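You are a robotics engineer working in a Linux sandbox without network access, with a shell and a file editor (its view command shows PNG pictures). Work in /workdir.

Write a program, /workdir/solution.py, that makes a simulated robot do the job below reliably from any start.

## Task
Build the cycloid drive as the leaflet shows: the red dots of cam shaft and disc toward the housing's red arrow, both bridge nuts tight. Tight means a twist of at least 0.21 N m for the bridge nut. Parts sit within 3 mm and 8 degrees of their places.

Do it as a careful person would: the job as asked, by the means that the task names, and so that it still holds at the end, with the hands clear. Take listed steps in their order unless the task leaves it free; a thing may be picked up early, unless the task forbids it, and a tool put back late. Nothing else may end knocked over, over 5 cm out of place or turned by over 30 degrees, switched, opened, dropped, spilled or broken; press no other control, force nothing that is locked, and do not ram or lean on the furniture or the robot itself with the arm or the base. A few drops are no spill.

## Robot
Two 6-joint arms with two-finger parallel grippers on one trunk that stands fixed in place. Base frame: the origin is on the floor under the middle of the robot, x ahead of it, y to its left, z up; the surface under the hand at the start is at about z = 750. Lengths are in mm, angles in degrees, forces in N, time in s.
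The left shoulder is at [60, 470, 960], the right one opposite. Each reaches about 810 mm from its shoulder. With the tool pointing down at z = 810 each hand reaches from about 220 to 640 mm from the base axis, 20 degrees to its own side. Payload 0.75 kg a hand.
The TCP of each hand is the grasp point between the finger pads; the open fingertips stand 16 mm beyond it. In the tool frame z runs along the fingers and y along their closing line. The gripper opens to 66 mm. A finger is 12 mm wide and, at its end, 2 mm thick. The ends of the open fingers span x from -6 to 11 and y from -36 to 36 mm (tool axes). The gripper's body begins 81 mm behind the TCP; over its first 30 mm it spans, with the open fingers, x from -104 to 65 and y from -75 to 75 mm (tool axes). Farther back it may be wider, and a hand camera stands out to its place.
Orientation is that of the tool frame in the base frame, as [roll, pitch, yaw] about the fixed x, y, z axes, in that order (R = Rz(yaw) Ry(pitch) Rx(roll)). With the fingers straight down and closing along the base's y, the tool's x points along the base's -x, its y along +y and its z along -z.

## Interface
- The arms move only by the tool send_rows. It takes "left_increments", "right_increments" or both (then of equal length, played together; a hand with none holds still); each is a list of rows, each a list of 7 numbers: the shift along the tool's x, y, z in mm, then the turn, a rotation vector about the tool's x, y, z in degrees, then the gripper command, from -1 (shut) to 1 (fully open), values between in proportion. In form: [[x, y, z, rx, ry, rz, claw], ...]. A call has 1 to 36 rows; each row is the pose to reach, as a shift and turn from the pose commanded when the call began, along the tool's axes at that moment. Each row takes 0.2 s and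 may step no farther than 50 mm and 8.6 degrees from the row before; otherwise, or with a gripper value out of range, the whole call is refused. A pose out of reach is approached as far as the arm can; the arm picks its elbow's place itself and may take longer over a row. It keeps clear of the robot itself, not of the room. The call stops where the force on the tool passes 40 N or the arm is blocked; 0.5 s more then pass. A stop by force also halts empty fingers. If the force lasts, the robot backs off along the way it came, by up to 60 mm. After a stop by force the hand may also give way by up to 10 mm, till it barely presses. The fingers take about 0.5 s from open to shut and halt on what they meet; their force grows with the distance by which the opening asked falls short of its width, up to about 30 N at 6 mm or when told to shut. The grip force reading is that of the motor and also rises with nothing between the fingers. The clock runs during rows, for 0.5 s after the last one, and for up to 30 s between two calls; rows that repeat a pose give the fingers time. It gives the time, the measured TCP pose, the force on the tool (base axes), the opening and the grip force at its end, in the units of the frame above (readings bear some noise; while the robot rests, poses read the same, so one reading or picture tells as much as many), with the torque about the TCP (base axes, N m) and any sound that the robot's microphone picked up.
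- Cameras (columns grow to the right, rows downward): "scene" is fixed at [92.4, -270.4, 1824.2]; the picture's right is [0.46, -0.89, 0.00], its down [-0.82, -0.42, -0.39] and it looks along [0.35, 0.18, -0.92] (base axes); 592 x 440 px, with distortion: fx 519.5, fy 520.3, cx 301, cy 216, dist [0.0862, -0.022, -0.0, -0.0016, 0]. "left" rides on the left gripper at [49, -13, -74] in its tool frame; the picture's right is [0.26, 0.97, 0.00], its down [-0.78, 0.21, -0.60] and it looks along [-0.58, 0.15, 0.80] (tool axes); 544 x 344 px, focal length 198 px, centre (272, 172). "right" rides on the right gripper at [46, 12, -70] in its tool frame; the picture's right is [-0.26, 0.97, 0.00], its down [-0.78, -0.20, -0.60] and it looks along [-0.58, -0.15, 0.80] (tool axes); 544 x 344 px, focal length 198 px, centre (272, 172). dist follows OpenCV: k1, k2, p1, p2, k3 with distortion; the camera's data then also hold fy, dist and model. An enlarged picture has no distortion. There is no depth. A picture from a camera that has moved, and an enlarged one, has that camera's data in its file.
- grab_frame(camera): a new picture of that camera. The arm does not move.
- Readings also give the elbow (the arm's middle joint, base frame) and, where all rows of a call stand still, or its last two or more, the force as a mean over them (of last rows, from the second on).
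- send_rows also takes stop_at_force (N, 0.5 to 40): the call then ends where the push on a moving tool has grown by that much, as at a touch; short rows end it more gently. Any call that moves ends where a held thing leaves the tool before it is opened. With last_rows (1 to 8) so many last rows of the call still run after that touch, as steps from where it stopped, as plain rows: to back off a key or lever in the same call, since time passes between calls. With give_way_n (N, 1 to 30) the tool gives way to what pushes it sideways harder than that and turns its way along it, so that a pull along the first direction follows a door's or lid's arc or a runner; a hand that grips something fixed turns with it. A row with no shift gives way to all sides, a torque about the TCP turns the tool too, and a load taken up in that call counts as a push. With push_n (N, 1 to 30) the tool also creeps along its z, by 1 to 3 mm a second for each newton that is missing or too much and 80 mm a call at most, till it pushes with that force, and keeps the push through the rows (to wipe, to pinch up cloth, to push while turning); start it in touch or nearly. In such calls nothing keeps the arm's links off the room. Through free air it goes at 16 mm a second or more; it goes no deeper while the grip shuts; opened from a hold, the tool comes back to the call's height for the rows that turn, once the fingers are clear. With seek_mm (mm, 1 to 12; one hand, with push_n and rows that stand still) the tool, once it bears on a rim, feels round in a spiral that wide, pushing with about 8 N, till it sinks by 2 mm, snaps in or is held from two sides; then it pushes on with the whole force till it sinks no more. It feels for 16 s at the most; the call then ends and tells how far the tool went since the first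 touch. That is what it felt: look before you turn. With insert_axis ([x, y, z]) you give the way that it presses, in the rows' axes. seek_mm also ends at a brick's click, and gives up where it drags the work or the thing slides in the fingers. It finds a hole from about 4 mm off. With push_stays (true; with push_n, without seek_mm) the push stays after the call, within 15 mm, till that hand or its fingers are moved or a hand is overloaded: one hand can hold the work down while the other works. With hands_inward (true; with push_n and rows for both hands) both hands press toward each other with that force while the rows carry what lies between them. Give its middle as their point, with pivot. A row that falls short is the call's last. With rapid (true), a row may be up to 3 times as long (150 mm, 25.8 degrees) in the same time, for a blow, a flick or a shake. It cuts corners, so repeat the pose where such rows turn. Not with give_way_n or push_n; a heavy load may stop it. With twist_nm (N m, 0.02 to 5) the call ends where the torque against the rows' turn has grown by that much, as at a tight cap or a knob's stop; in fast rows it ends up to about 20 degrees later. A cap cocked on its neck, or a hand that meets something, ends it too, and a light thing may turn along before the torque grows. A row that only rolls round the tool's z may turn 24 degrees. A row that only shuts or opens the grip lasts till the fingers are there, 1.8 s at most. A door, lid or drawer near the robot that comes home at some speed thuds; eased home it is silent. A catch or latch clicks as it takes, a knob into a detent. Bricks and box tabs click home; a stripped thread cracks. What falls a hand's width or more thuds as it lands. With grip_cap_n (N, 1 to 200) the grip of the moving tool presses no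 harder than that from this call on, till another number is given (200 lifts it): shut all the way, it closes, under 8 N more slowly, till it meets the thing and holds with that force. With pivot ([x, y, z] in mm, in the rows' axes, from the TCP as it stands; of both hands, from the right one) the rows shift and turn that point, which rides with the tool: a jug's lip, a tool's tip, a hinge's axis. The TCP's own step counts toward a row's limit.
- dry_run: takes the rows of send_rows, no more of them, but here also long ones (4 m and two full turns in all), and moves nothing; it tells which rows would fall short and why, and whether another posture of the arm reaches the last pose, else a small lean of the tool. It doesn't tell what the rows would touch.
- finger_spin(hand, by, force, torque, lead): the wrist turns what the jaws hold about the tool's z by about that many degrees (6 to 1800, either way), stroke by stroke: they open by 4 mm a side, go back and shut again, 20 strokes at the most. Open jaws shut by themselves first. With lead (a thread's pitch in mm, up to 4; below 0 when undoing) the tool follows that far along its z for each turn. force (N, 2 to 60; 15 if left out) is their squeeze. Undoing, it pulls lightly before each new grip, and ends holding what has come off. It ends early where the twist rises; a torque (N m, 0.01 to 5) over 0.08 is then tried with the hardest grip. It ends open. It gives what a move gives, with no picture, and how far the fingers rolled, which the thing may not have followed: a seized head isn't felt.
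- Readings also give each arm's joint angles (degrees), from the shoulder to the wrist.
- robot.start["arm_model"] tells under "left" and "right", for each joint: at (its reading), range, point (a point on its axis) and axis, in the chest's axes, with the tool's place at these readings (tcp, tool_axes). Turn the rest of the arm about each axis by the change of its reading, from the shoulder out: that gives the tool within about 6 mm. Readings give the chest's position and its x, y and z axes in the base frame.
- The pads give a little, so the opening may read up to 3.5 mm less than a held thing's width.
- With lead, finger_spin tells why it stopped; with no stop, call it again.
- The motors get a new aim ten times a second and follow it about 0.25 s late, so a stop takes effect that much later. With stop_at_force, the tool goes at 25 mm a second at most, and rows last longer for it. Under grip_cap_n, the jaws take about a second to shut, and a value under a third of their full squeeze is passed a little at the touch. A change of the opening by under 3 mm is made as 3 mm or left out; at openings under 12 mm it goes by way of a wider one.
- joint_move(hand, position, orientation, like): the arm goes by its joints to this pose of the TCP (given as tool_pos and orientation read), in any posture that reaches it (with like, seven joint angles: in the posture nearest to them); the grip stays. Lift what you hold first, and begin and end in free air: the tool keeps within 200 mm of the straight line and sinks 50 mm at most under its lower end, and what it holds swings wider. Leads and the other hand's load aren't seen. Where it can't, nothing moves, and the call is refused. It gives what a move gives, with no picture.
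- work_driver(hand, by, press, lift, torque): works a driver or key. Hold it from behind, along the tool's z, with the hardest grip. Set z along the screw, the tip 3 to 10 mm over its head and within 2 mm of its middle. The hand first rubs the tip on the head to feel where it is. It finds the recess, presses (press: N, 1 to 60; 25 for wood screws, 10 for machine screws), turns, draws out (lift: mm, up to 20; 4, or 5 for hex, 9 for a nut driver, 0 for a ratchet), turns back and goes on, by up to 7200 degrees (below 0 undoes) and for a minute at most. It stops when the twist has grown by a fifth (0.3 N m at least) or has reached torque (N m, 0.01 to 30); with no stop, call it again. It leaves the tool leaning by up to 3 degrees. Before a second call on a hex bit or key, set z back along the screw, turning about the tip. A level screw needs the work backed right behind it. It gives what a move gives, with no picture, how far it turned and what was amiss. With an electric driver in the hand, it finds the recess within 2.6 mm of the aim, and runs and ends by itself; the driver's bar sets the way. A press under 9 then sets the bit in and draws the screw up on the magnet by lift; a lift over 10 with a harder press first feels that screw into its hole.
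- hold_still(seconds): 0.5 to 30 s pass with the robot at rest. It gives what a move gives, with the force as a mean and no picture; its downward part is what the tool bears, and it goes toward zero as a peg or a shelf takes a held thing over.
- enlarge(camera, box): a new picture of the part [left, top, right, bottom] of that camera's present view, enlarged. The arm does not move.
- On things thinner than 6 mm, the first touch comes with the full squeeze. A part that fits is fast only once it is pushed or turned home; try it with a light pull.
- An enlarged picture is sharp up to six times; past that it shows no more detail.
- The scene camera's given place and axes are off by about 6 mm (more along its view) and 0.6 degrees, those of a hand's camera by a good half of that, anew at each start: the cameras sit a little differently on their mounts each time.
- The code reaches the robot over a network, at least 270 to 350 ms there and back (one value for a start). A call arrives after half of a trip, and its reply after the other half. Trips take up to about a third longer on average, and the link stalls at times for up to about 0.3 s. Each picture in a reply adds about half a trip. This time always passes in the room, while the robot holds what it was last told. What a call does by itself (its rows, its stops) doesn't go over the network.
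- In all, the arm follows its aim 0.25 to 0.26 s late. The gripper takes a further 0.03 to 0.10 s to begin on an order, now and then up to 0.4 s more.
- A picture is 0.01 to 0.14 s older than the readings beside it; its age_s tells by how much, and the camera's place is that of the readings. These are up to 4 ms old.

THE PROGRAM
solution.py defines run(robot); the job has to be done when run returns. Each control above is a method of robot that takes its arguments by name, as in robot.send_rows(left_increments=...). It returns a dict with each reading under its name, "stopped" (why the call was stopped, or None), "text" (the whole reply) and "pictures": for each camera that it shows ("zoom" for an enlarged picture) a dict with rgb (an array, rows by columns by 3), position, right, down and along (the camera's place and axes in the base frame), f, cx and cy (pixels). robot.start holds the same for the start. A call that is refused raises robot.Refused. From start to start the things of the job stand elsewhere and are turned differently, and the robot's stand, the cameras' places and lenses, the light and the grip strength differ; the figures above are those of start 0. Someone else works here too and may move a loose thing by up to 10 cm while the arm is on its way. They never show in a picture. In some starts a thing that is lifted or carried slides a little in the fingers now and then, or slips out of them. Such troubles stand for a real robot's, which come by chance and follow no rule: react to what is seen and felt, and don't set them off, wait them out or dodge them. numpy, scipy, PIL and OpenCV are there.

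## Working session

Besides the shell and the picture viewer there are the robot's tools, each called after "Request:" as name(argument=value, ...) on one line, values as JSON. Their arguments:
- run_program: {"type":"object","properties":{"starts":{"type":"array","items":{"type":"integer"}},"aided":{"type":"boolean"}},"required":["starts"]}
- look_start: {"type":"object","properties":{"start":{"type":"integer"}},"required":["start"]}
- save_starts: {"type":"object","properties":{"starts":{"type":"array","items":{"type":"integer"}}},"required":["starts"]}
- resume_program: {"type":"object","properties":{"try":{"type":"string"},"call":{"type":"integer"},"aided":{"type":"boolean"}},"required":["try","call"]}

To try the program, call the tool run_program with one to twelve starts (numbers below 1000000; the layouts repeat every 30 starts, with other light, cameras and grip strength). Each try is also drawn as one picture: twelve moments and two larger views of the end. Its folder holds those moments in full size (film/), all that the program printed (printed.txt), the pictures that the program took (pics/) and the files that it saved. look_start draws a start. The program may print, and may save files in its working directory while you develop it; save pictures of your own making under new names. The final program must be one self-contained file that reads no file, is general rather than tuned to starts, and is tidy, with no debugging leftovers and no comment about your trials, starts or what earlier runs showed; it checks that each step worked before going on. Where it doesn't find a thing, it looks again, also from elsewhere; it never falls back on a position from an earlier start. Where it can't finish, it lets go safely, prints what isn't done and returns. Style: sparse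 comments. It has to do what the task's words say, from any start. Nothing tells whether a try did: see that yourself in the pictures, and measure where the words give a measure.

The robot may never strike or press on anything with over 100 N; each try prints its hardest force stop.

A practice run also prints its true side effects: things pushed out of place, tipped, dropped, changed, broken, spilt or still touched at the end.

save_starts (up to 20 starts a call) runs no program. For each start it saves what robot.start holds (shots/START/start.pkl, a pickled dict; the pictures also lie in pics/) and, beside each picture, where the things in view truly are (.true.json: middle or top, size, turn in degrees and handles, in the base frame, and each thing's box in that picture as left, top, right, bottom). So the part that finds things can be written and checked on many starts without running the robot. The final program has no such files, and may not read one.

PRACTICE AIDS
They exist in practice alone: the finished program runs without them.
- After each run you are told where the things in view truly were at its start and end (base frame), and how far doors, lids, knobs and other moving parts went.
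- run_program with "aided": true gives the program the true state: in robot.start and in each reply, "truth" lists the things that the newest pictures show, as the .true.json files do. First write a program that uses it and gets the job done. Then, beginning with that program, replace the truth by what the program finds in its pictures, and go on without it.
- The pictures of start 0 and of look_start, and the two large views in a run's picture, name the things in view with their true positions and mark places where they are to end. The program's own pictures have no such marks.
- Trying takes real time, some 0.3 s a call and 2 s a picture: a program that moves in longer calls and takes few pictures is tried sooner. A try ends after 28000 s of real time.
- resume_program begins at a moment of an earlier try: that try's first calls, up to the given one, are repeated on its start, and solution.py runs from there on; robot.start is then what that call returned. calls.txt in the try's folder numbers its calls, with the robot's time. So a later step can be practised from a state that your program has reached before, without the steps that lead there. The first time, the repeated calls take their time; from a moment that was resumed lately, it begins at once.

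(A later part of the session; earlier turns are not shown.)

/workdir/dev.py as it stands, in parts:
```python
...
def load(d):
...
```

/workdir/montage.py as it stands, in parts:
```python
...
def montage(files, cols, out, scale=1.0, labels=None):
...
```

View /workdir/v/a.png

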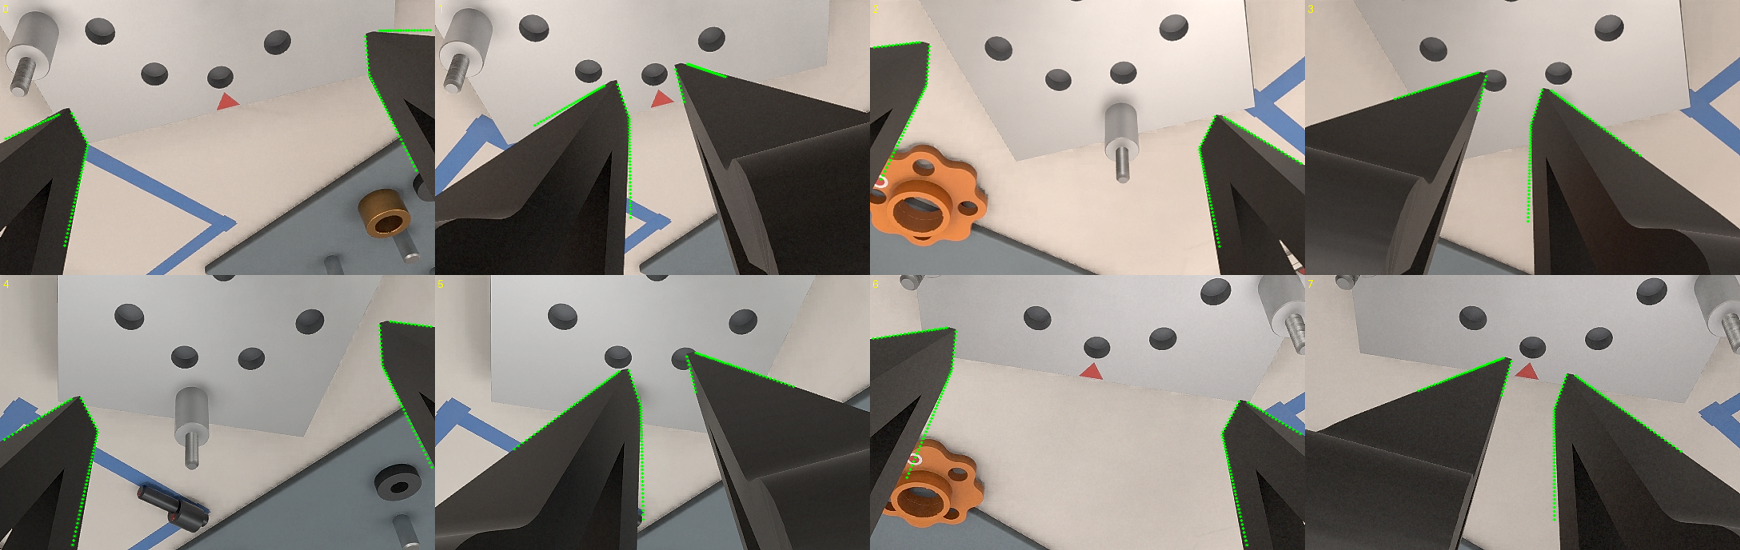

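```bash
cd /workdir && ls -la && ls src runs && cat kin.py dev.py build.py
```

```text
total 6188
drwxr-xr-x 10 agent agent    4096 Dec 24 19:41 .
drwxr-xr-x 22 root  root     4096 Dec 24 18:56 ..
drwx------  3 agent agent    4096 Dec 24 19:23 .config
drwxr-xr-x  2 agent agent    4096 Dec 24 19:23 __pycache__
-rw-r--r--  1 agent agent    4101 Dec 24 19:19 an1.py
-rw-r--r--  1 agent agent    2472 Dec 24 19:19 an2.py
-rw-r--r--  1 agent agent    3113 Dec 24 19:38 an3.py
-rw-r--r--  1 agent agent     424 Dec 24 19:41 build.py
-rw-r--r--  1 agent agent 6215337 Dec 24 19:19 cal.pkl
-rw-r--r--  1 agent agent     881 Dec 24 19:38 cal8.pkl
-rw-r--r--  1 agent agent    1052 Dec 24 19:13 dev.py
-rw-r--r--  1 agent agent    2487 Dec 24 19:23 kin.py
-rw-r--r--  1 agent agent   11121 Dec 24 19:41 lib.py
-rw-r--r--  1 agent agent    1113 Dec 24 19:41 m1.py
-rw-r--r--  1 agent agent    2372 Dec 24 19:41 metro.py
-rw-r--r--  1 agent agent     800 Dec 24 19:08 montage.py
drwxr-xr-x  2 agent agent    4096 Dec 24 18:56 pics
drwxr-xr-x 22 agent agent    4096 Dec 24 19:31 runs
drwxr-xr-x 32 agent agent    4096 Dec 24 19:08 shots
-rw-r--r--  1 agent agent    2435 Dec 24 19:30 solution.py
drwxr-xr-x  2 agent agent    4096 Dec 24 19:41 src
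drwxr-xr-x  3 agent agent    4096 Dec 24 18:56 start0
-rw-r--r--  1 agent agent   14060 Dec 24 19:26 top.txt
drwxr-xr-x  2 agent agent    4096 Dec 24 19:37 v
runs:
002_start1
004_start0
005_start0
006_start0
006_start1
006_start2
007_start0
007_start1
007_start10
007_start11
007_start2
007_start3
007_start4
007_start5
007_start6
007_start7
007_start8
007_start9
008_start1
008_start22

src:
10_geometry.py
30_view.py
import numpy as np
from scipy.spatial.transform import Rotation as Ro
L1,L2,L3=305.94,300.0,199.8
def Rz(a):
    c,s=np.cos(a),np.sin(a); return np.array([[c,-s,0],[s,c,0],[0,0,1.]])
def Ry(a):
    c,s=np.cos(a),np.sin(a); return np.array([[c,0,s],[0,1.,0],[-s,0,c]])
def Rx(a):
    c,s=np.cos(a),np.sin(a); return np.array([[1.,0,0],[0,c,-s],[0,s,c]])
SH={'left':np.array([60,470,960.]),'right':np.array([60,-470,960.])}
def fk(h,q):
    A=Rz(q[0]); U=A@Ry(q[1]); F=U@Ry(q[2]); R=F@Rz(q[3])@Ry(q[4])@Rz(q[5])
    return SH[h]+L1*U[:,2]+L2*F[:,2]+L3*R[:,2],R
def ik(h,p,R):
    w=p-L3*R[:,2]-SH[h]; r=np.hypot(w[0],w[1]); d=np.hypot(r,w[2])
    c=(d*d-L1*L1-L2*L2)/(2*L1*L2)
    if abs(c)>1: return None
    b2=np.arccos(c); b1=np.arctan2(r,w[2])-np.arctan2(L2*np.sin(b2),L1+L2*c); az=np.arctan2(w[1],w[0])
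    M=(Rz(az)@Ry(b1+b2)).T@R
    return np.array([az,b1,b2,np.arctan2(M[1,2],M[0,2]),np.arccos(np.clip(M[2,2],-1,1)),np.arctan2(M[2,1],-M[2,0])])
def ok(q): 
    if q is None: return False
    d=np.degrees(q); return d[1]<79 and 15<d[2]<160 and abs(d[3])<150 and 10<d[4]<120 and abs(d[5])<168
def down(yaw,tilt=0): return Rz(np.radians(yaw))@Ry(np.pi-np.radians(tilt))
def pose(r,h): return np.array(r[h+'_tool_pos']),Ro.from_euler('xyz',r[h+'_orientation'],degrees=True).as_matrix()
class Arm:
    def __init__(s,robot,h):
        s.robot=robot; s.h=h; s.r=robot.start; s.g=1; s.p,s.R=pose(s.r,h)
    def jm(s,p,R):
        q=np.degrees(ik(s.h,p,R)); sg=1 if s.h=='right' else -1
        s.r=s.robot.joint_move(hand=s.h,position=list(map(float,p)),orientation=Ro.from_matrix(R).as_euler('xyz',degrees=True).tolist(),like=s.r[s.h+'_joint angles'])
        s.p,s.R=np.array(p,float),R
    def rows(s,poses,g=None,**kw):
        if g is not None: s.g=g
        for i in range(0,len(poses),36):
            rows=[[*map(float,s.R.T@(p-s.p)),*map(float,Ro.from_matrix(s.R.T@R).as_rotvec(degrees=True)),s.g] for p,R in poses[i:i+36]]
            s.r=s.robot.send_rows(**{s.h+'_increments':rows},**kw); s.p,s.R=poses[i:i+36][-1]
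            if s.r['stopped']: print('STOP',s.r['stopped'])
        return s.r
    def goq(s,q,hold=1):
        q0=ik(s.h,s.p,s.R); n=1
        while True:
            P=[fk(s.h,q0+(q-q0)*k/n) for k in range(n+1)]
            if all(np.linalg.norm(a[0]-b[0])<45 and Ro.from_matrix(a[1].T@b[1]).magnitude()<.145 for a,b in zip(P,P[1:])): break
            n+=1
        return s.rows(P[1:]+P[-1:]*hold)
    def go(s,p,R,hold=1): return s.goq(ik(s.h,p,R),hold)
import time, os, pickle
import numpy as np
from scipy.spatial.transform import Rotation as Ro
class Rec:
    def __init__(s, robot):
        s._r=robot; s.start=robot.start; s.Refused=robot.Refused; s._f=open('log.pkl','wb'); s._n=0
        s._dump('start',{},robot.start)
    def _dump(s,name,kw,r):
        import cv2
        r2={k:v for k,v in r.items() if k!='pictures'}
        r2['pictures']={c:{**{k:v for k,v in p.items() if k!='rgb'},'png':cv2.imencode('.png',p['rgb'])[1]} for c,p in r.get('pictures',{}).items()}
        pickle.dump((name,kw,r2,time.time()),s._f); s._f.flush()
    def __getattr__(s,name):
        def f(**kw):
            s._n+=1
            r=getattr(s._r,name)(**kw); s._dump(name,kw,r); return r
        return f
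def load(d):
    import cv2
    out=[]
    with open(os.path.join(d,'log.pkl'),'rb') as f:
        while True:
            try: e=pickle.load(f)
            except EOFError: break
            for p in e[2]['pictures'].values(): p['rgb']=cv2.imdecode(p.pop('png'),1)
            out.append(e)
    return out
import glob,sys
def build(extra='',out='solution.py',upto='99'):
    s=''.join(open(f).read() for f in sorted(glob.glob('/workdir/src/*.py')) if f.split('/')[-1][:2]<=upto)
    open('/workdir/lib.py','w').write(s)
    if out: open('/workdir/'+out,'w').write(s+extra)
if __name__=='__main__':
    build(open(sys.argv[1]).read() if len(sys.argv)>1 and sys.argv[1]!='-' else '', None if sys.argv[1:]==['-'] else 'solution.py')
```

```bash
cd /workdir && cat src/10_geometry.py src/30_view.py
```

```text
"""Assembles the cycloid drive with two soft arms and their hand cameras.

Lengths are in mm, angles in radians. A pose is a 4 x 4 matrix. A part's frame has its origin in
the middle of its foot, z up its axis and x toward its red mark.
"""
import itertools

import cv2
import numpy as np
from scipy.optimize import least_squares
from scipy.spatial import ConvexHull
from scipy.spatial.transform import Rotation

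DEG = np.pi / 180
X, Y, Z = np.eye(3)


# ---------------------------------------------------------------- geometry

def unit(v):
    return v / (np.linalg.norm(v, axis=-1, keepdims=True) + 1e-12)


def norm(v):
    return float(np.linalg.norm(v))


def wrap(angle, period=2 * np.pi):
    return (angle + period / 2) % period - period / 2


def heading(v):
    return float(np.arctan2(v[1], v[0]))


def polar(radius, angle, z=0.0):
    return np.stack(np.broadcast_arrays(radius * np.cos(angle), radius * np.sin(angle), z), -1)


def shift(v):
    pose = np.eye(4)
    pose[:3, 3] = v
    return pose


def turn(vector):
    pose = np.eye(4)
    pose[:3, :3] = cv2.Rodrigues(np.asarray(vector, float))[0]
    return pose


def turn_of(pose):
    return Rotation.from_matrix(pose[:3, :3]).as_rotvec()


def inverse(pose):
    out = np.eye(4)
    out[:3, :3] = pose[:3, :3].T
    out[:3, 3] = -pose[:3, :3].T @ pose[:3, 3]
    return out


def carry(pose, points):
    return np.asarray(points, float) @ pose[:3, :3].T + pose[:3, 3]


def nudge(pose, step):
    """Shifts by step[:3] and turns by step[3:] about the pose's origin, along the outer axes."""
    out = turn(step[3:]) @ pose
    out[:3, 3] = pose[:3, 3] + step[:3]
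    return out


def gap(pose, other):
    """The nudge that takes pose to other."""
    return np.r_[other[:3, 3] - pose[:3, 3], turn_of(other @ inverse(pose))]


def lean(pose):
    return float(np.arccos(np.clip(pose[2, 2], -1, 1)))


def yaw_of(pose):
    return float(np.arctan2(pose[1, 0] - pose[0, 1], pose[0, 0] + pose[1, 1]))


def standing(position, yaw=0.0):
    return shift(position) @ turn(Z * yaw)


class Solid:
    """A convex body, as the planes that bound it."""

    def __init__(self, corners):
        self.corners = np.asarray(corners, float)
        self.planes = np.unique(ConvexHull(self.corners).equations.round(5), axis=0)
        self.middle = (self.corners.min(0) + self.corners.max(0)) / 2
        self.radius = np.linalg.norm(self.corners - self.middle, axis=1).max()

    def distance(self, points):
        return (points @ self.planes[:, :3].T + self.planes[:, 3]).max(-1)

    def hides(self, points, eye, margin):
        ray = eye - points
        along = np.clip(((self.middle - points) * ray).sum(1) / (ray * ray).sum(1), 0, 1)
        off = np.linalg.norm(points + along[:, None] * ray - self.middle, axis=1)
        near = off < self.radius + abs(margin)
        if near.any():
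            start = points[near] @ self.planes[:, :3].T + self.planes[:, 3] - margin
            slope = ray[near] @ self.planes[:, :3].T
            slope[np.abs(slope) < 1e-9] = 1e-9
            cut = -start / slope
            enter = np.where(slope < 0, cut, 0).max(1)
            leave = np.where(slope > 0, cut, 1).min(1)
            near[near] = np.maximum(enter, 0) < np.minimum(leave, 1)
        return near


def block(low, high):
    return Solid(list(itertools.product(*zip(low, high))))


class Shape:
    """The edges that a thing shows and the solids that it is made of."""

    def __init__(self, step=1.5):
        self.step = step
        self.points = np.zeros((0, 3))
        self.tangents = np.zeros((0, 3))
        self.rods = []
        self.solids = []

    def edge(self, points, tangents):
        self.points = np.r_[self.points, points]
        self.tangents = np.r_[self.tangents, np.broadcast_to(unit(tangents), points.shape)]
        return self

    def spread(self, length):
        count = max(2, int(length / self.step + 0.37))
        return (np.arange(count) + 0.5) / count

    def line(self, a, b):
        a, b = np.asarray(a, float), np.asarray(b, float)
        return self.edge(a + self.spread(norm(b - a))[:, None] * (b - a), b - a)

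    def polygon(self, corners):
        for a, b in zip(corners, np.roll(corners, -1, 0)):
            self.line(a, b)
        return self

    def circle(self, radius, z, at=(0, 0)):
        angle = self.spread(2 * np.pi * radius) * 2 * np.pi
        return self.edge(polar(radius, angle, z) + [at[0], at[1], 0], polar(1, angle + np.pi / 2))

    def rod(self, radius, low, high, at=(0, 0), chamfers=(0, 0), rims=(True, True)):
        rings = []
        for z, way, chamfer, rim in zip((low, high), (1, -1), chamfers, rims):
            for r, h in sorted({(radius - chamfer, z), (radius, z + way * chamfer)}):
                rings.append(polar(r, np.arange(24) * np.pi / 12, h) + [at[0], at[1], 0])
                if rim:
                    self.circle(r, h, at)
        self.rods.append((radius, low + chamfers[0], high - chamfers[1], np.array([at[0], at[1], 0.0])))
        self.solids.append(Solid(np.concatenate(rings)))
        return self

    def slab(self, x, y, low, high):
        self.solids.append(block((-x, -y, low), (x, y, high)))
        return self.polygon(np.array([(x, y, high), (-x, y, high), (-x, -y, high), (x, -y, high)]))

    def hides(self, points, eye, margin):
        hidden = np.zeros(len(points), bool)
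        for solid in self.solids:
            hidden |= solid.hides(points, eye, margin)
        return hidden

    def outline(self, eye):
        points, tangents = [self.points], [self.tangents]
        for radius, low, high, at in self.rods:
            way = eye - at
            half = np.arccos(min(1.0, radius / (np.hypot(way[0], way[1]) + 1e-9)))
            z = low + self.spread(high - low) * (high - low)
            for side in (half, -half):
                points.append(polar(radius, heading(way) + side, z) + at)
                tangents.append(np.tile(Z, (len(z), 1)))
        return np.concatenate(points), np.concatenate(tangents)


# ---------------------------------------------------------------- pictures

def sample(image, uv):
    uv = np.ascontiguousarray(uv, np.float32)
    flat = uv.reshape(-1, 2)
    rows = -(-len(flat) // 1024)
    padded = np.zeros((max(rows, 1) * 1024, 2), np.float32)
    padded[:len(flat)] = flat
    out = cv2.remap(image, padded.reshape(-1, 1024, 2), None, cv2.INTER_LINEAR)
    return out.reshape(len(padded), -1)[:len(flat)].reshape(uv.shape[:-1] + image.shape[2:])


def edge_field(image, blur):
    """Squared gradient of a colour picture: its size, and its direction as a doubled angle."""
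    smooth = cv2.GaussianBlur(image, (0, 0), blur)
    gx = cv2.Scharr(smooth, cv2.CV_32F, 1, 0, scale=1 / 32)
    gy = cv2.Scharr(smooth, cv2.CV_32F, 0, 1, scale=1 / 32)
    ones = np.ones((1, 3), np.float32)
    xx, yy, xy = (cv2.transform(a * b, ones) for a, b in ((gx, gx), (gy, gy), (gx, gy)))
    return cv2.merge([xx + yy, xx - yy, 2 * xy])


def doubled(normals):
    return np.stack([normals[..., 0] ** 2 - normals[..., 1] ** 2, 2 * normals[..., 0] * normals[..., 1]], -1)


class View:
    """A picture with the camera's pose and the things that stand before the lens."""

    def __init__(self, picture, pose, screens=()):
        self.rgb = np.asarray(picture["rgb"])[..., :3]
        self.size = np.array(self.rgb.shape[1::-1])
        self.focal = float(picture["f"])
        self.centre = np.array([picture["cx"] - 0.5, picture["cy"] - 0.5])
        self.pose = pose
        self.screens = list(screens)
        self.tone = np.sqrt(self.rgb.astype(np.float32) + 4)
        self.field = edge_field(self.tone, 1.0)
        self.grain = float(np.median(self.field[::3, ::3, 0])) + 1e-4
        self.flow = self.field[..., 1:] / (self.field[..., :1] + 6 * self.grain)

    @property
    def eye(self):
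        return self.pose[:3, 3]

    def local(self, points):
        return (points - self.eye) @ self.pose[:3, :3]

    def project(self, points):
        local = self.local(points)
        return self.focal * local[..., :2] / np.maximum(local[..., 2:], 1) + self.centre

    def rays(self, uv):
        flat = (np.asarray(uv, float) - self.centre) / self.focal
        return np.concatenate([flat, np.ones(flat.shape[:-1] + (1,))], -1) @ self.pose[:3, :3].T

    def on_level(self, uv, z):
        rays = self.rays(uv)
        return self.eye + rays * ((z - self.eye[2]) / np.minimum(rays[..., 2:], -1e-3))

    def scale(self, point):
        return self.focal / max(self.local(point)[2], 1)

    def shows(self, points, others=(), border=3):
        uv = self.project(points)
        seen = ((uv > border) & (uv < self.size - 1 - border)).all(1) & (self.local(points)[:, 2] > 20)
        bodies = [(shape, self.pose @ pose) for shape, pose in self.screens] + list(others)
        for shape, pose in bodies:
            back = inverse(pose)
            seen[seen] = ~shape.hides(carry(back, points[seen]), carry(back, self.eye), 0.3)
        return seen

    def contour(self, shape, pose, others=()):
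        """The edge points that can be seen, their normals in the picture, and their share of all."""
        eye = carry(inverse(pose), self.eye)
        points, tangents = shape.outline(eye)
        front = ~shape.hides(points, eye, -0.15)
        points, tangents = carry(pose, points[front]), tangents[front] @ pose[:3, :3].T
        seen = self.shows(points, others)
        points, tangents = points[seen], tangents[seen]
        along = self.project(points + 0.1 * tangents) - self.project(points)
        return points, unit(along[:, ::-1] * [1, -1]), float(seen.mean())

    def agreement(self, uv, normals):
        return (sample(self.flow, uv) * doubled(normals)).sum(-1)

    def edges(self, uv, normals, span):
        """How far along each normal the picture has an edge, and how clear that edge is."""
        steps = np.arange(-np.ceil(span) - 1, np.ceil(span) + 1.1, 0.5)
        field = sample(self.field, uv[:, None] + steps[:, None] * normals[:, None])
        across = (field[..., 1:] * doubled(normals)[:, None]).sum(-1)
        size = np.sqrt(np.maximum(field[..., 0] + across, 0) / 2)
        clear = np.maximum(across, 0) / (field[..., 0] + 12 * self.grain)
        peak = (size[:, 2:-2] >= size[:, 1:-3]) & (size[:, 2:-2] >= size[:, 3:-1])
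        merit = peak * clear[:, 2:-2] * size[:, 2:-2] ** 0.4 * np.exp(-0.7 * (steps[2:-2] / span) ** 2)
        row, best = np.arange(len(uv)), merit.argmax(1) + 2
        before, at, after = size[row, best - 2], size[row, best], size[row, best + 2]
        fine = np.clip(0.5 * (before - after) / np.minimum(before - 2 * at + after, -1e-9), -0.7, 0.7)
        return steps[best] + fine, clear[row, best] * (merit.max(1) > 0)

    def slopes(self, points, normals, origin):
        """How each edge point moves along its normal with a nudge about origin."""
        local = self.local(points)
        inner = np.c_[normals, -(normals * local[:, :2]).sum(1) / local[:, 2]] * self.focal / local[:, 2:]
        outer = inner @ self.pose[:3, :3].T
        return np.c_[outer, np.cross(points - origin, outer)]
```

```bash
cd /workdir && cat an3.py metro.py m1.py montage.py; cat solution.py
```

```text
from an1 import *
import kin
from kin import Rz,Ry,Rx,SH
np.set_printoptions(precision=2,suppress=True,linewidth=170)
def nominal(h):
    s=1 if h=='right' else -1
    M=np.array([[-s*.2565,.9665,0],[-.776,-s*.2055,-.597],[-.577,-s*.153,.802]]).T
    U,_,V=np.linalg.svd(M); return U@V,np.array([48.5,s*12.8,-74.5])
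def frames(h,q):
    A=Rz(q[0]); U=A@Ry(q[1]); F=U@Ry(q[2]); G=F@Rz(q[3]); W=G@Ry(q[4]); R=W@Rz(q[5])
    e=SH[h]+kin.L1*U[:,2]; w=e+kin.L2*F[:,2]
    return np.array([SH[h],SH[h],e,w,w,w]),np.array([A[:,2],A[:,1],A[:,1],F[:,2],G[:,1],R[:,2]]),w+kin.L3*R[:,2]
def torques(P,A,tcp):
    ms=[(0.79,P[1]*.3+P[2]*0.7,1),(0.73,(P[2]+P[3])/2,2),(0.9,P[4]+(tcp-P[4])*.35,5)]
    return np.array([sum(A[j]@np.cross((c-P[j])/1000,[0,0,-9.8*m]) for m,c,l in ms if l>=j) for j in range(6)])
def getviews(L,h):
    V=[]
    for i,(n,kw,r,_) in enumerate(L):
        if n=='enlarge' and kw['camera']==h:
            p=r['pictures']['zoom']; rr=L[i+1][2]; tp,tR=kin.pose(rr,h)
            V.append(dict(i=i,p=p,R0=camR(p),t0=np.array(p['position']),tp=tp,tR=tR,op=rr[h+'_opening']))
    mR=Ro.from_matrix([v['tR'].T@v['R0'] for v in V]).mean().as_matrix(); mt=np.median([v['tR'].T@(v['t0']-v['tp']) for v in V],0)
    for v in V:
        v['tR']=v['R0']@mR.T; v['tp']=v['t0']-v['tR']@mt; v['q']=kin.ik(h,v['tp'],v['tR']); v['P'],v['A'],tcp=frames(h,v['q']); v['tau']=torques(v['P'],v['A'],tcp)
    return V,mR,mt
def truetool(h,v,x):
    return kin.fk(h,v['q']+np.radians(x[:6]+x[12:18]*v['tau']))
def truecam(h,v,x):
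    p,R=truetool(h,v,x); nR,nt=nominal(h)
    return R@nR@Ro.from_rotvec(x[6:9],degrees=True).as_matrix(),p+R@(nt+x[9:12])
if __name__=='__main__':
  out={}
  for d in ('runs/008_start1','runs/008_start22'):
    L=load(d); Ht=[t for t in L[0][2]['truth'] if t['name']=='drive housing'][0]; H=np.array(Ht['centre']); H[2]=770
    VV={}
    for h in ('right','left'):
        V,mR,mt=getviews(L,h); print(h,'reported mount',mt,Ro.from_matrix(nominal(h)[0].T@mR).as_rotvec(degrees=True))
        for v in V[:11]:
            s=solve(v['p'],Ht['centre'],Ht['yaw'])
            if s and s[2]<.2: v['R'],v['t']=s[0]; v['t']=v['t']+H; v['rad']=s[1]
        VV[h]=V
    for flex in (0,1):
        def res(y):
            out=[];pri=[]
            for k,h in enumerate(VV):
                x=y[18*k:18*k+18]*np.r_[np.ones(12),np.full(6,flex)]
                for v in VV[h]:
                    if 'R' not in v: continue
                    R,t=truecam(h,v,x); Y=Rz(np.radians(y[39])); tm=H+y[36:39]+Y@(v['t']-H)*(1+y[40]/100)
                    out.append(np.r_[t-tm,Ro.from_matrix(R@(Y@v['R']).T).as_rotvec(degrees=True)*3])
                pri.append(y[18*k:18*k+18]*np.r_[[.05]*5,.5,[.05]*3,[.02]*3,[.05]*6])
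            return np.r_[np.ravel(out),np.ravel(pri),y[36:38]*.2,y[39]*.2]
        s=least_squares(res,np.zeros(41)); y=s.x; e=s.fun[:-39].reshape(-1,6)/[1,1,1,3,3,3]
        for k,h in enumerate(VV): print(' ',h,'off',y[18*k:18*k+6],'mount',y[18*k+6:18*k+12],'k',y[18*k+12:18*k+18])
        print('  H',y[36:],'rms',e.std(0),len(e))
    out[d]=y
  pickle.dump(out,open('cal8.pkl','wb'))
from lib import *
import an3, pickle
from dev import load
from montage import montage
np.set_printoptions(precision=2,suppress=True,linewidth=170)
CAL=pickle.load(open('cal8.pkl','rb'))
def views(d,h):
    L=load(d); V,_,_=an3.getviews(L,h); y=CAL[d][(0 if h=='right' else 18):][:18]; out={}
    for v in V:
        R,t=an3.truecam(h,v,y); T=np.eye(4); T[:3,:3]=R; T[:3,3]=t
        w=View(v['p'],T); w.op=v['op']; nR,nt=an3.nominal(h); M=np.eye(4); M[:3,:3]=nR@Rotation.from_rotvec(y[6:9],degrees=True).as_matrix(); M[:3,3]=nt+y[9:12]; w.mount=M; w.raw=v
        out[v['i']]=w
    return L,out
def draw(view,items,k=1.5,gam=.7):
    im=np.clip(255*(view.rgb/230.)**gam,0,255).astype(np.uint8); im=cv2.resize(im,None,fx=k,fy=k,interpolation=cv2.INTER_CUBIC)
    for sh,T in items:
        P,N,_=view.contour(sh,T)
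        for u in view.project(P): cv2.circle(im,tuple(int(round(a*16)) for a in (u+.5)*k-.5),12,(0,255,0),-1,cv2.LINE_AA,4)
    return im
def pfit(make,x,vs,spans=(12,8,5,3,2,2),prior=None):
    """make(x)-> list over views of [(shape,pose,viewpose)]"""
    x=np.array(x,float); x0=x.copy()
    for span in spans:
        obs=[]
        for v,(sh,T,C) in zip(vs,make(x)):
            v.pose=C; eye=carry(inverse(T),v.eye); P,D=sh.outline(eye); W=carry(T,P)
            m=~sh.hides(P,eye,-.15)&v.shows(W); uv=v.project(W[m]); al=v.project(W[m]+.1*D[m]@T[:3,:3].T)-uv; n=unit(al[:,::-1]*[1,-1])
            off,cl=v.edges(uv,n,span); obs.append((m,uv+off[:,None]*n,n,cl))
        def res(x):
            r=[]
            for v,(sh,T,C),(m,e,n,cl) in zip(vs,make(x),obs):
                v.pose=C; P,D=sh.outline(carry(inverse(T),v.eye))
                if len(P)!=len(m): return None
                r.append(((v.project(carry(T,P[m]))-e)*n).sum(1))
            return np.concatenate(r)
        r0=res(x); J=[]
        for i in range(len(x)):
            d=np.zeros(len(x)); d[i]=1e-3; r=res(x+d)
            if r is None: d=-d; r=res(x+d)
            J.append((r-r0)/d[i])
        J=np.array(J).T; cl=np.concatenate([o[3] for o in obs]); dx=np.zeros(len(x)); Pm=np.diag(1/np.asarray(prior,float)**2*.25) if prior is not None else np.eye(len(x))*1e-3
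        for it in range(8):
            r=r0+J@dx; w=cl/(1+(r/max(span/4,.4))**2)
            dx=-np.linalg.solve(J.T@(J*w[:,None])+Pm,J.T@(w*r0)+Pm@(x-x0))
        x+=dx
    return x,np.median(abs(r[cl>.3]))
from metro import *
def finger(x,s,op):
    xa,xb,zt,ta,xc,xd,tc,yd=x[:8]
    sh=Shape(1.0); y=op/2; P=lambda a,b,c:np.array([a,s*(y+b),c])
    return sh,P
def make_for(h,vs):
    def make(x):
        out=[]
        for v in vs:
            sh=Shape(1.0); xa,xb,zt,ta,xc,xd,tc,yd,gap0=x[:9]; hs=1 if h=='right' else -1
            for s in (1,-1):
                P=lambda a,b,c:np.array([a,s*(v.op/2+gap0+b),c])
                sh.line(P(xa,0,zt),P(xb,0,zt))
                sh.line(P(xa,ta,zt),P(xc,tc,-15))
                if s!=hs or v.op>30: sh.line(P(xb,0,zt),P(xd,yd,-15))
            out.append((sh,turn(Z*x[9]*DEG)@shift([0,x[10],0]),v.mount))
        return out
    return make
ims=[]
for d in ('runs/008_start22','runs/008_start1'):
  for h,ids in (('right',[39,43,47,51,55]),('left',[133,137,141,145,149])):
    L,V=views(d,h); vs=[V[i] for i in ids]; mk=make_for(h,vs)
    x,r=pfit(mk,[7,-4,16,1.5,20,-10,12,0,0,0,0],vs,spans=(25,20,12,8,5,3,2,2),prior=[9]*7+[.01,9,9,9]); print(d,h,x,r)
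    for k in (0,4): sh,T,C=mk(x)[k]; vs[k].pose=C; ims.append(draw(vs[k],[(sh,T)],.8))
montage(ims,4,'v/a.png')
import sys, numpy as np
from PIL import Image, ImageDraw
def montage(files, cols, out, scale=1.0, labels=None):
    ims=[Image.open(f).convert('RGB') if isinstance(f,str) else Image.fromarray(f) for f in files]
    ims=[i.resize((int(i.width*scale),int(i.height*scale)),Image.LANCZOS) if scale!=1 else i for i in ims]
    w=max(i.width for i in ims);h=max(i.height for i in ims)
    rows=(len(ims)+cols-1)//cols
    M=Image.new('RGB',(w*cols,h*rows))
    d=ImageDraw.Draw(M)
    for k,i in enumerate(ims):
        M.paste(i,((k%cols)*w,(k//cols)*h))
        d.text(((k%cols)*w+3,(k//cols)*h+3),str(labels[k] if labels else k),fill=(255,255,0))
    M.save(out)
if __name__=='__main__':
    montage(sys.argv[4:],int(sys.argv[2]),sys.argv[1],float(sys.argv[3]),[f.split('/')[-1] for f in sys.argv[4:]])
import sys; sys.path.insert(0,'/workdir')
from dev import *
from kin import *
def run(robot):
    robot=Rec(robot)
    T={t['name']:np.array(t['centre']) for t in robot.start['truth']}
    A={h:Arm(robot,h) for h in SH}
    home={'left':(np.array([330,400,980.]),down(0)),'right':(np.array([330,-400,980.]),down(0))}
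    for h in A: A[h].jm(*home[h])
    def zoom(h,c,size):
        a=A[h]; p,R=pose(a.r,h); s=1 if h=='right' else -1
        C=R@np.array([[-s*.256,.967,0],[-.776,-s*.205,-.597],[-.577,-s*.153,.802]]).T; t=p+R@[48.5,s*12.8,-74.5]
        v=C.T@(c-t); u=197.8*v[:2]/v[2]+[272,172]; w=max(197.8*size/v[2]/2*1.3,29)
        robot.enlarge(camera=h,box=[int(max(0,u[0]-w*1.58)),int(max(0,u[1]-w)),int(min(544,u[0]+w*1.58)),int(min(344,u[1]+w))])
    def view(h,c,dyaw,tilt,d,size,tag):
        az=np.degrees(np.arctan2(*(c-SH[h])[1::-1])); R=down(az+dyaw,tilt); p=c-R@[8,0,d]
        if not ok(ik(h,p,R)): print('skip',tag,dyaw,tilt); return
        A[h].go(p,R,hold=3); zoom(h,c,size); robot.hold_still(seconds=.5); print(robot._n-1,h,tag,dyaw,tilt)
    H=T['drive housing']*[1,1,0]+[0,0,770]
    for h in ('right','left'):
        a=A[h]
        for dy,tl,d in ((0,0,120),(60,10,110),(120,-10,110),(150,-25,130),(-150,-20,130),(-100,0,110),(-60,30,130),(0,40,140),(50,35,140),(0,15,170),(-30,20,90)):
            view(h,H,dy,tl,d,130,'housing')
        view(h,H,0,10,130,130,'housing')
        for g in (1,.6,.2,-.2,-.6,-.9,-1):
            a.rows([(a.p,a.R)]*3,g=g); robot.grab_frame(camera=h); robot.enlarge(camera=h,box=[181,100,363,215]); robot.hold_still(seconds=.5); print(robot._n-1,'fingers',g,a.r[h+'_opening'])
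        a.rows([(a.p,a.R)]*2,g=1)
        if h=='right': parts=[('lobed disc',85),('output flange',85),('bridge plate',150)]
        else: parts=[('cam shaft',65),('bronze bush',45),('bridge nut',45),('ring pin',40)]
        for n,size in parts:
            c=T[n]; a.go(a.p+[0,0,30],a.R)
            for dy,tl in ((0,5),(70,20),(0,40),(-70,30)): view(h,c,dy,tl,75 if size<100 else 100,size,n)
        a.go(*home[h])
    # one hand looks at the other
    A['left'].go(np.array([400,130,900.]),down(-90),hold=1)
    R=down(90,50); A['right'].go(np.array([400,-170,990.]),R,hold=2)
    for yaw in (-180,-135,-90,-45,0,45,90):
        A['left'].go(np.array([400,130,900.]),down(yaw),hold=2); robot.enlarge(camera='right',box=[100,60,444,278]); robot.hold_still(seconds=.5); print(robot._n-1,'hand',yaw)
```

```bash
cd /workdir && cat > sh1.py <<'E'
from metro import *
import sys
ims=[];lab=[]
for d in ('runs/008_start22',):
    L=load(d)
    for i in (4,7,10,13,16,19,22,25,28,31,68,71,74,78,81,84,88,91,94):
        if 'zoom' in L[i][2]['pictures']: ims.append(L[i][2]['pictures']['zoom']['rgb']); lab.append(i)
print(lab)
montage(ims[:9],3,'v/a.png',1,lab); montage(ims[-9:],3,'v/b.png',1,lab[-9:])
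E
python3 sh1.py
```

```text
[4, 7, 10, 13, 68, 71, 74, 78, 81, 84, 88, 91, 94]
```

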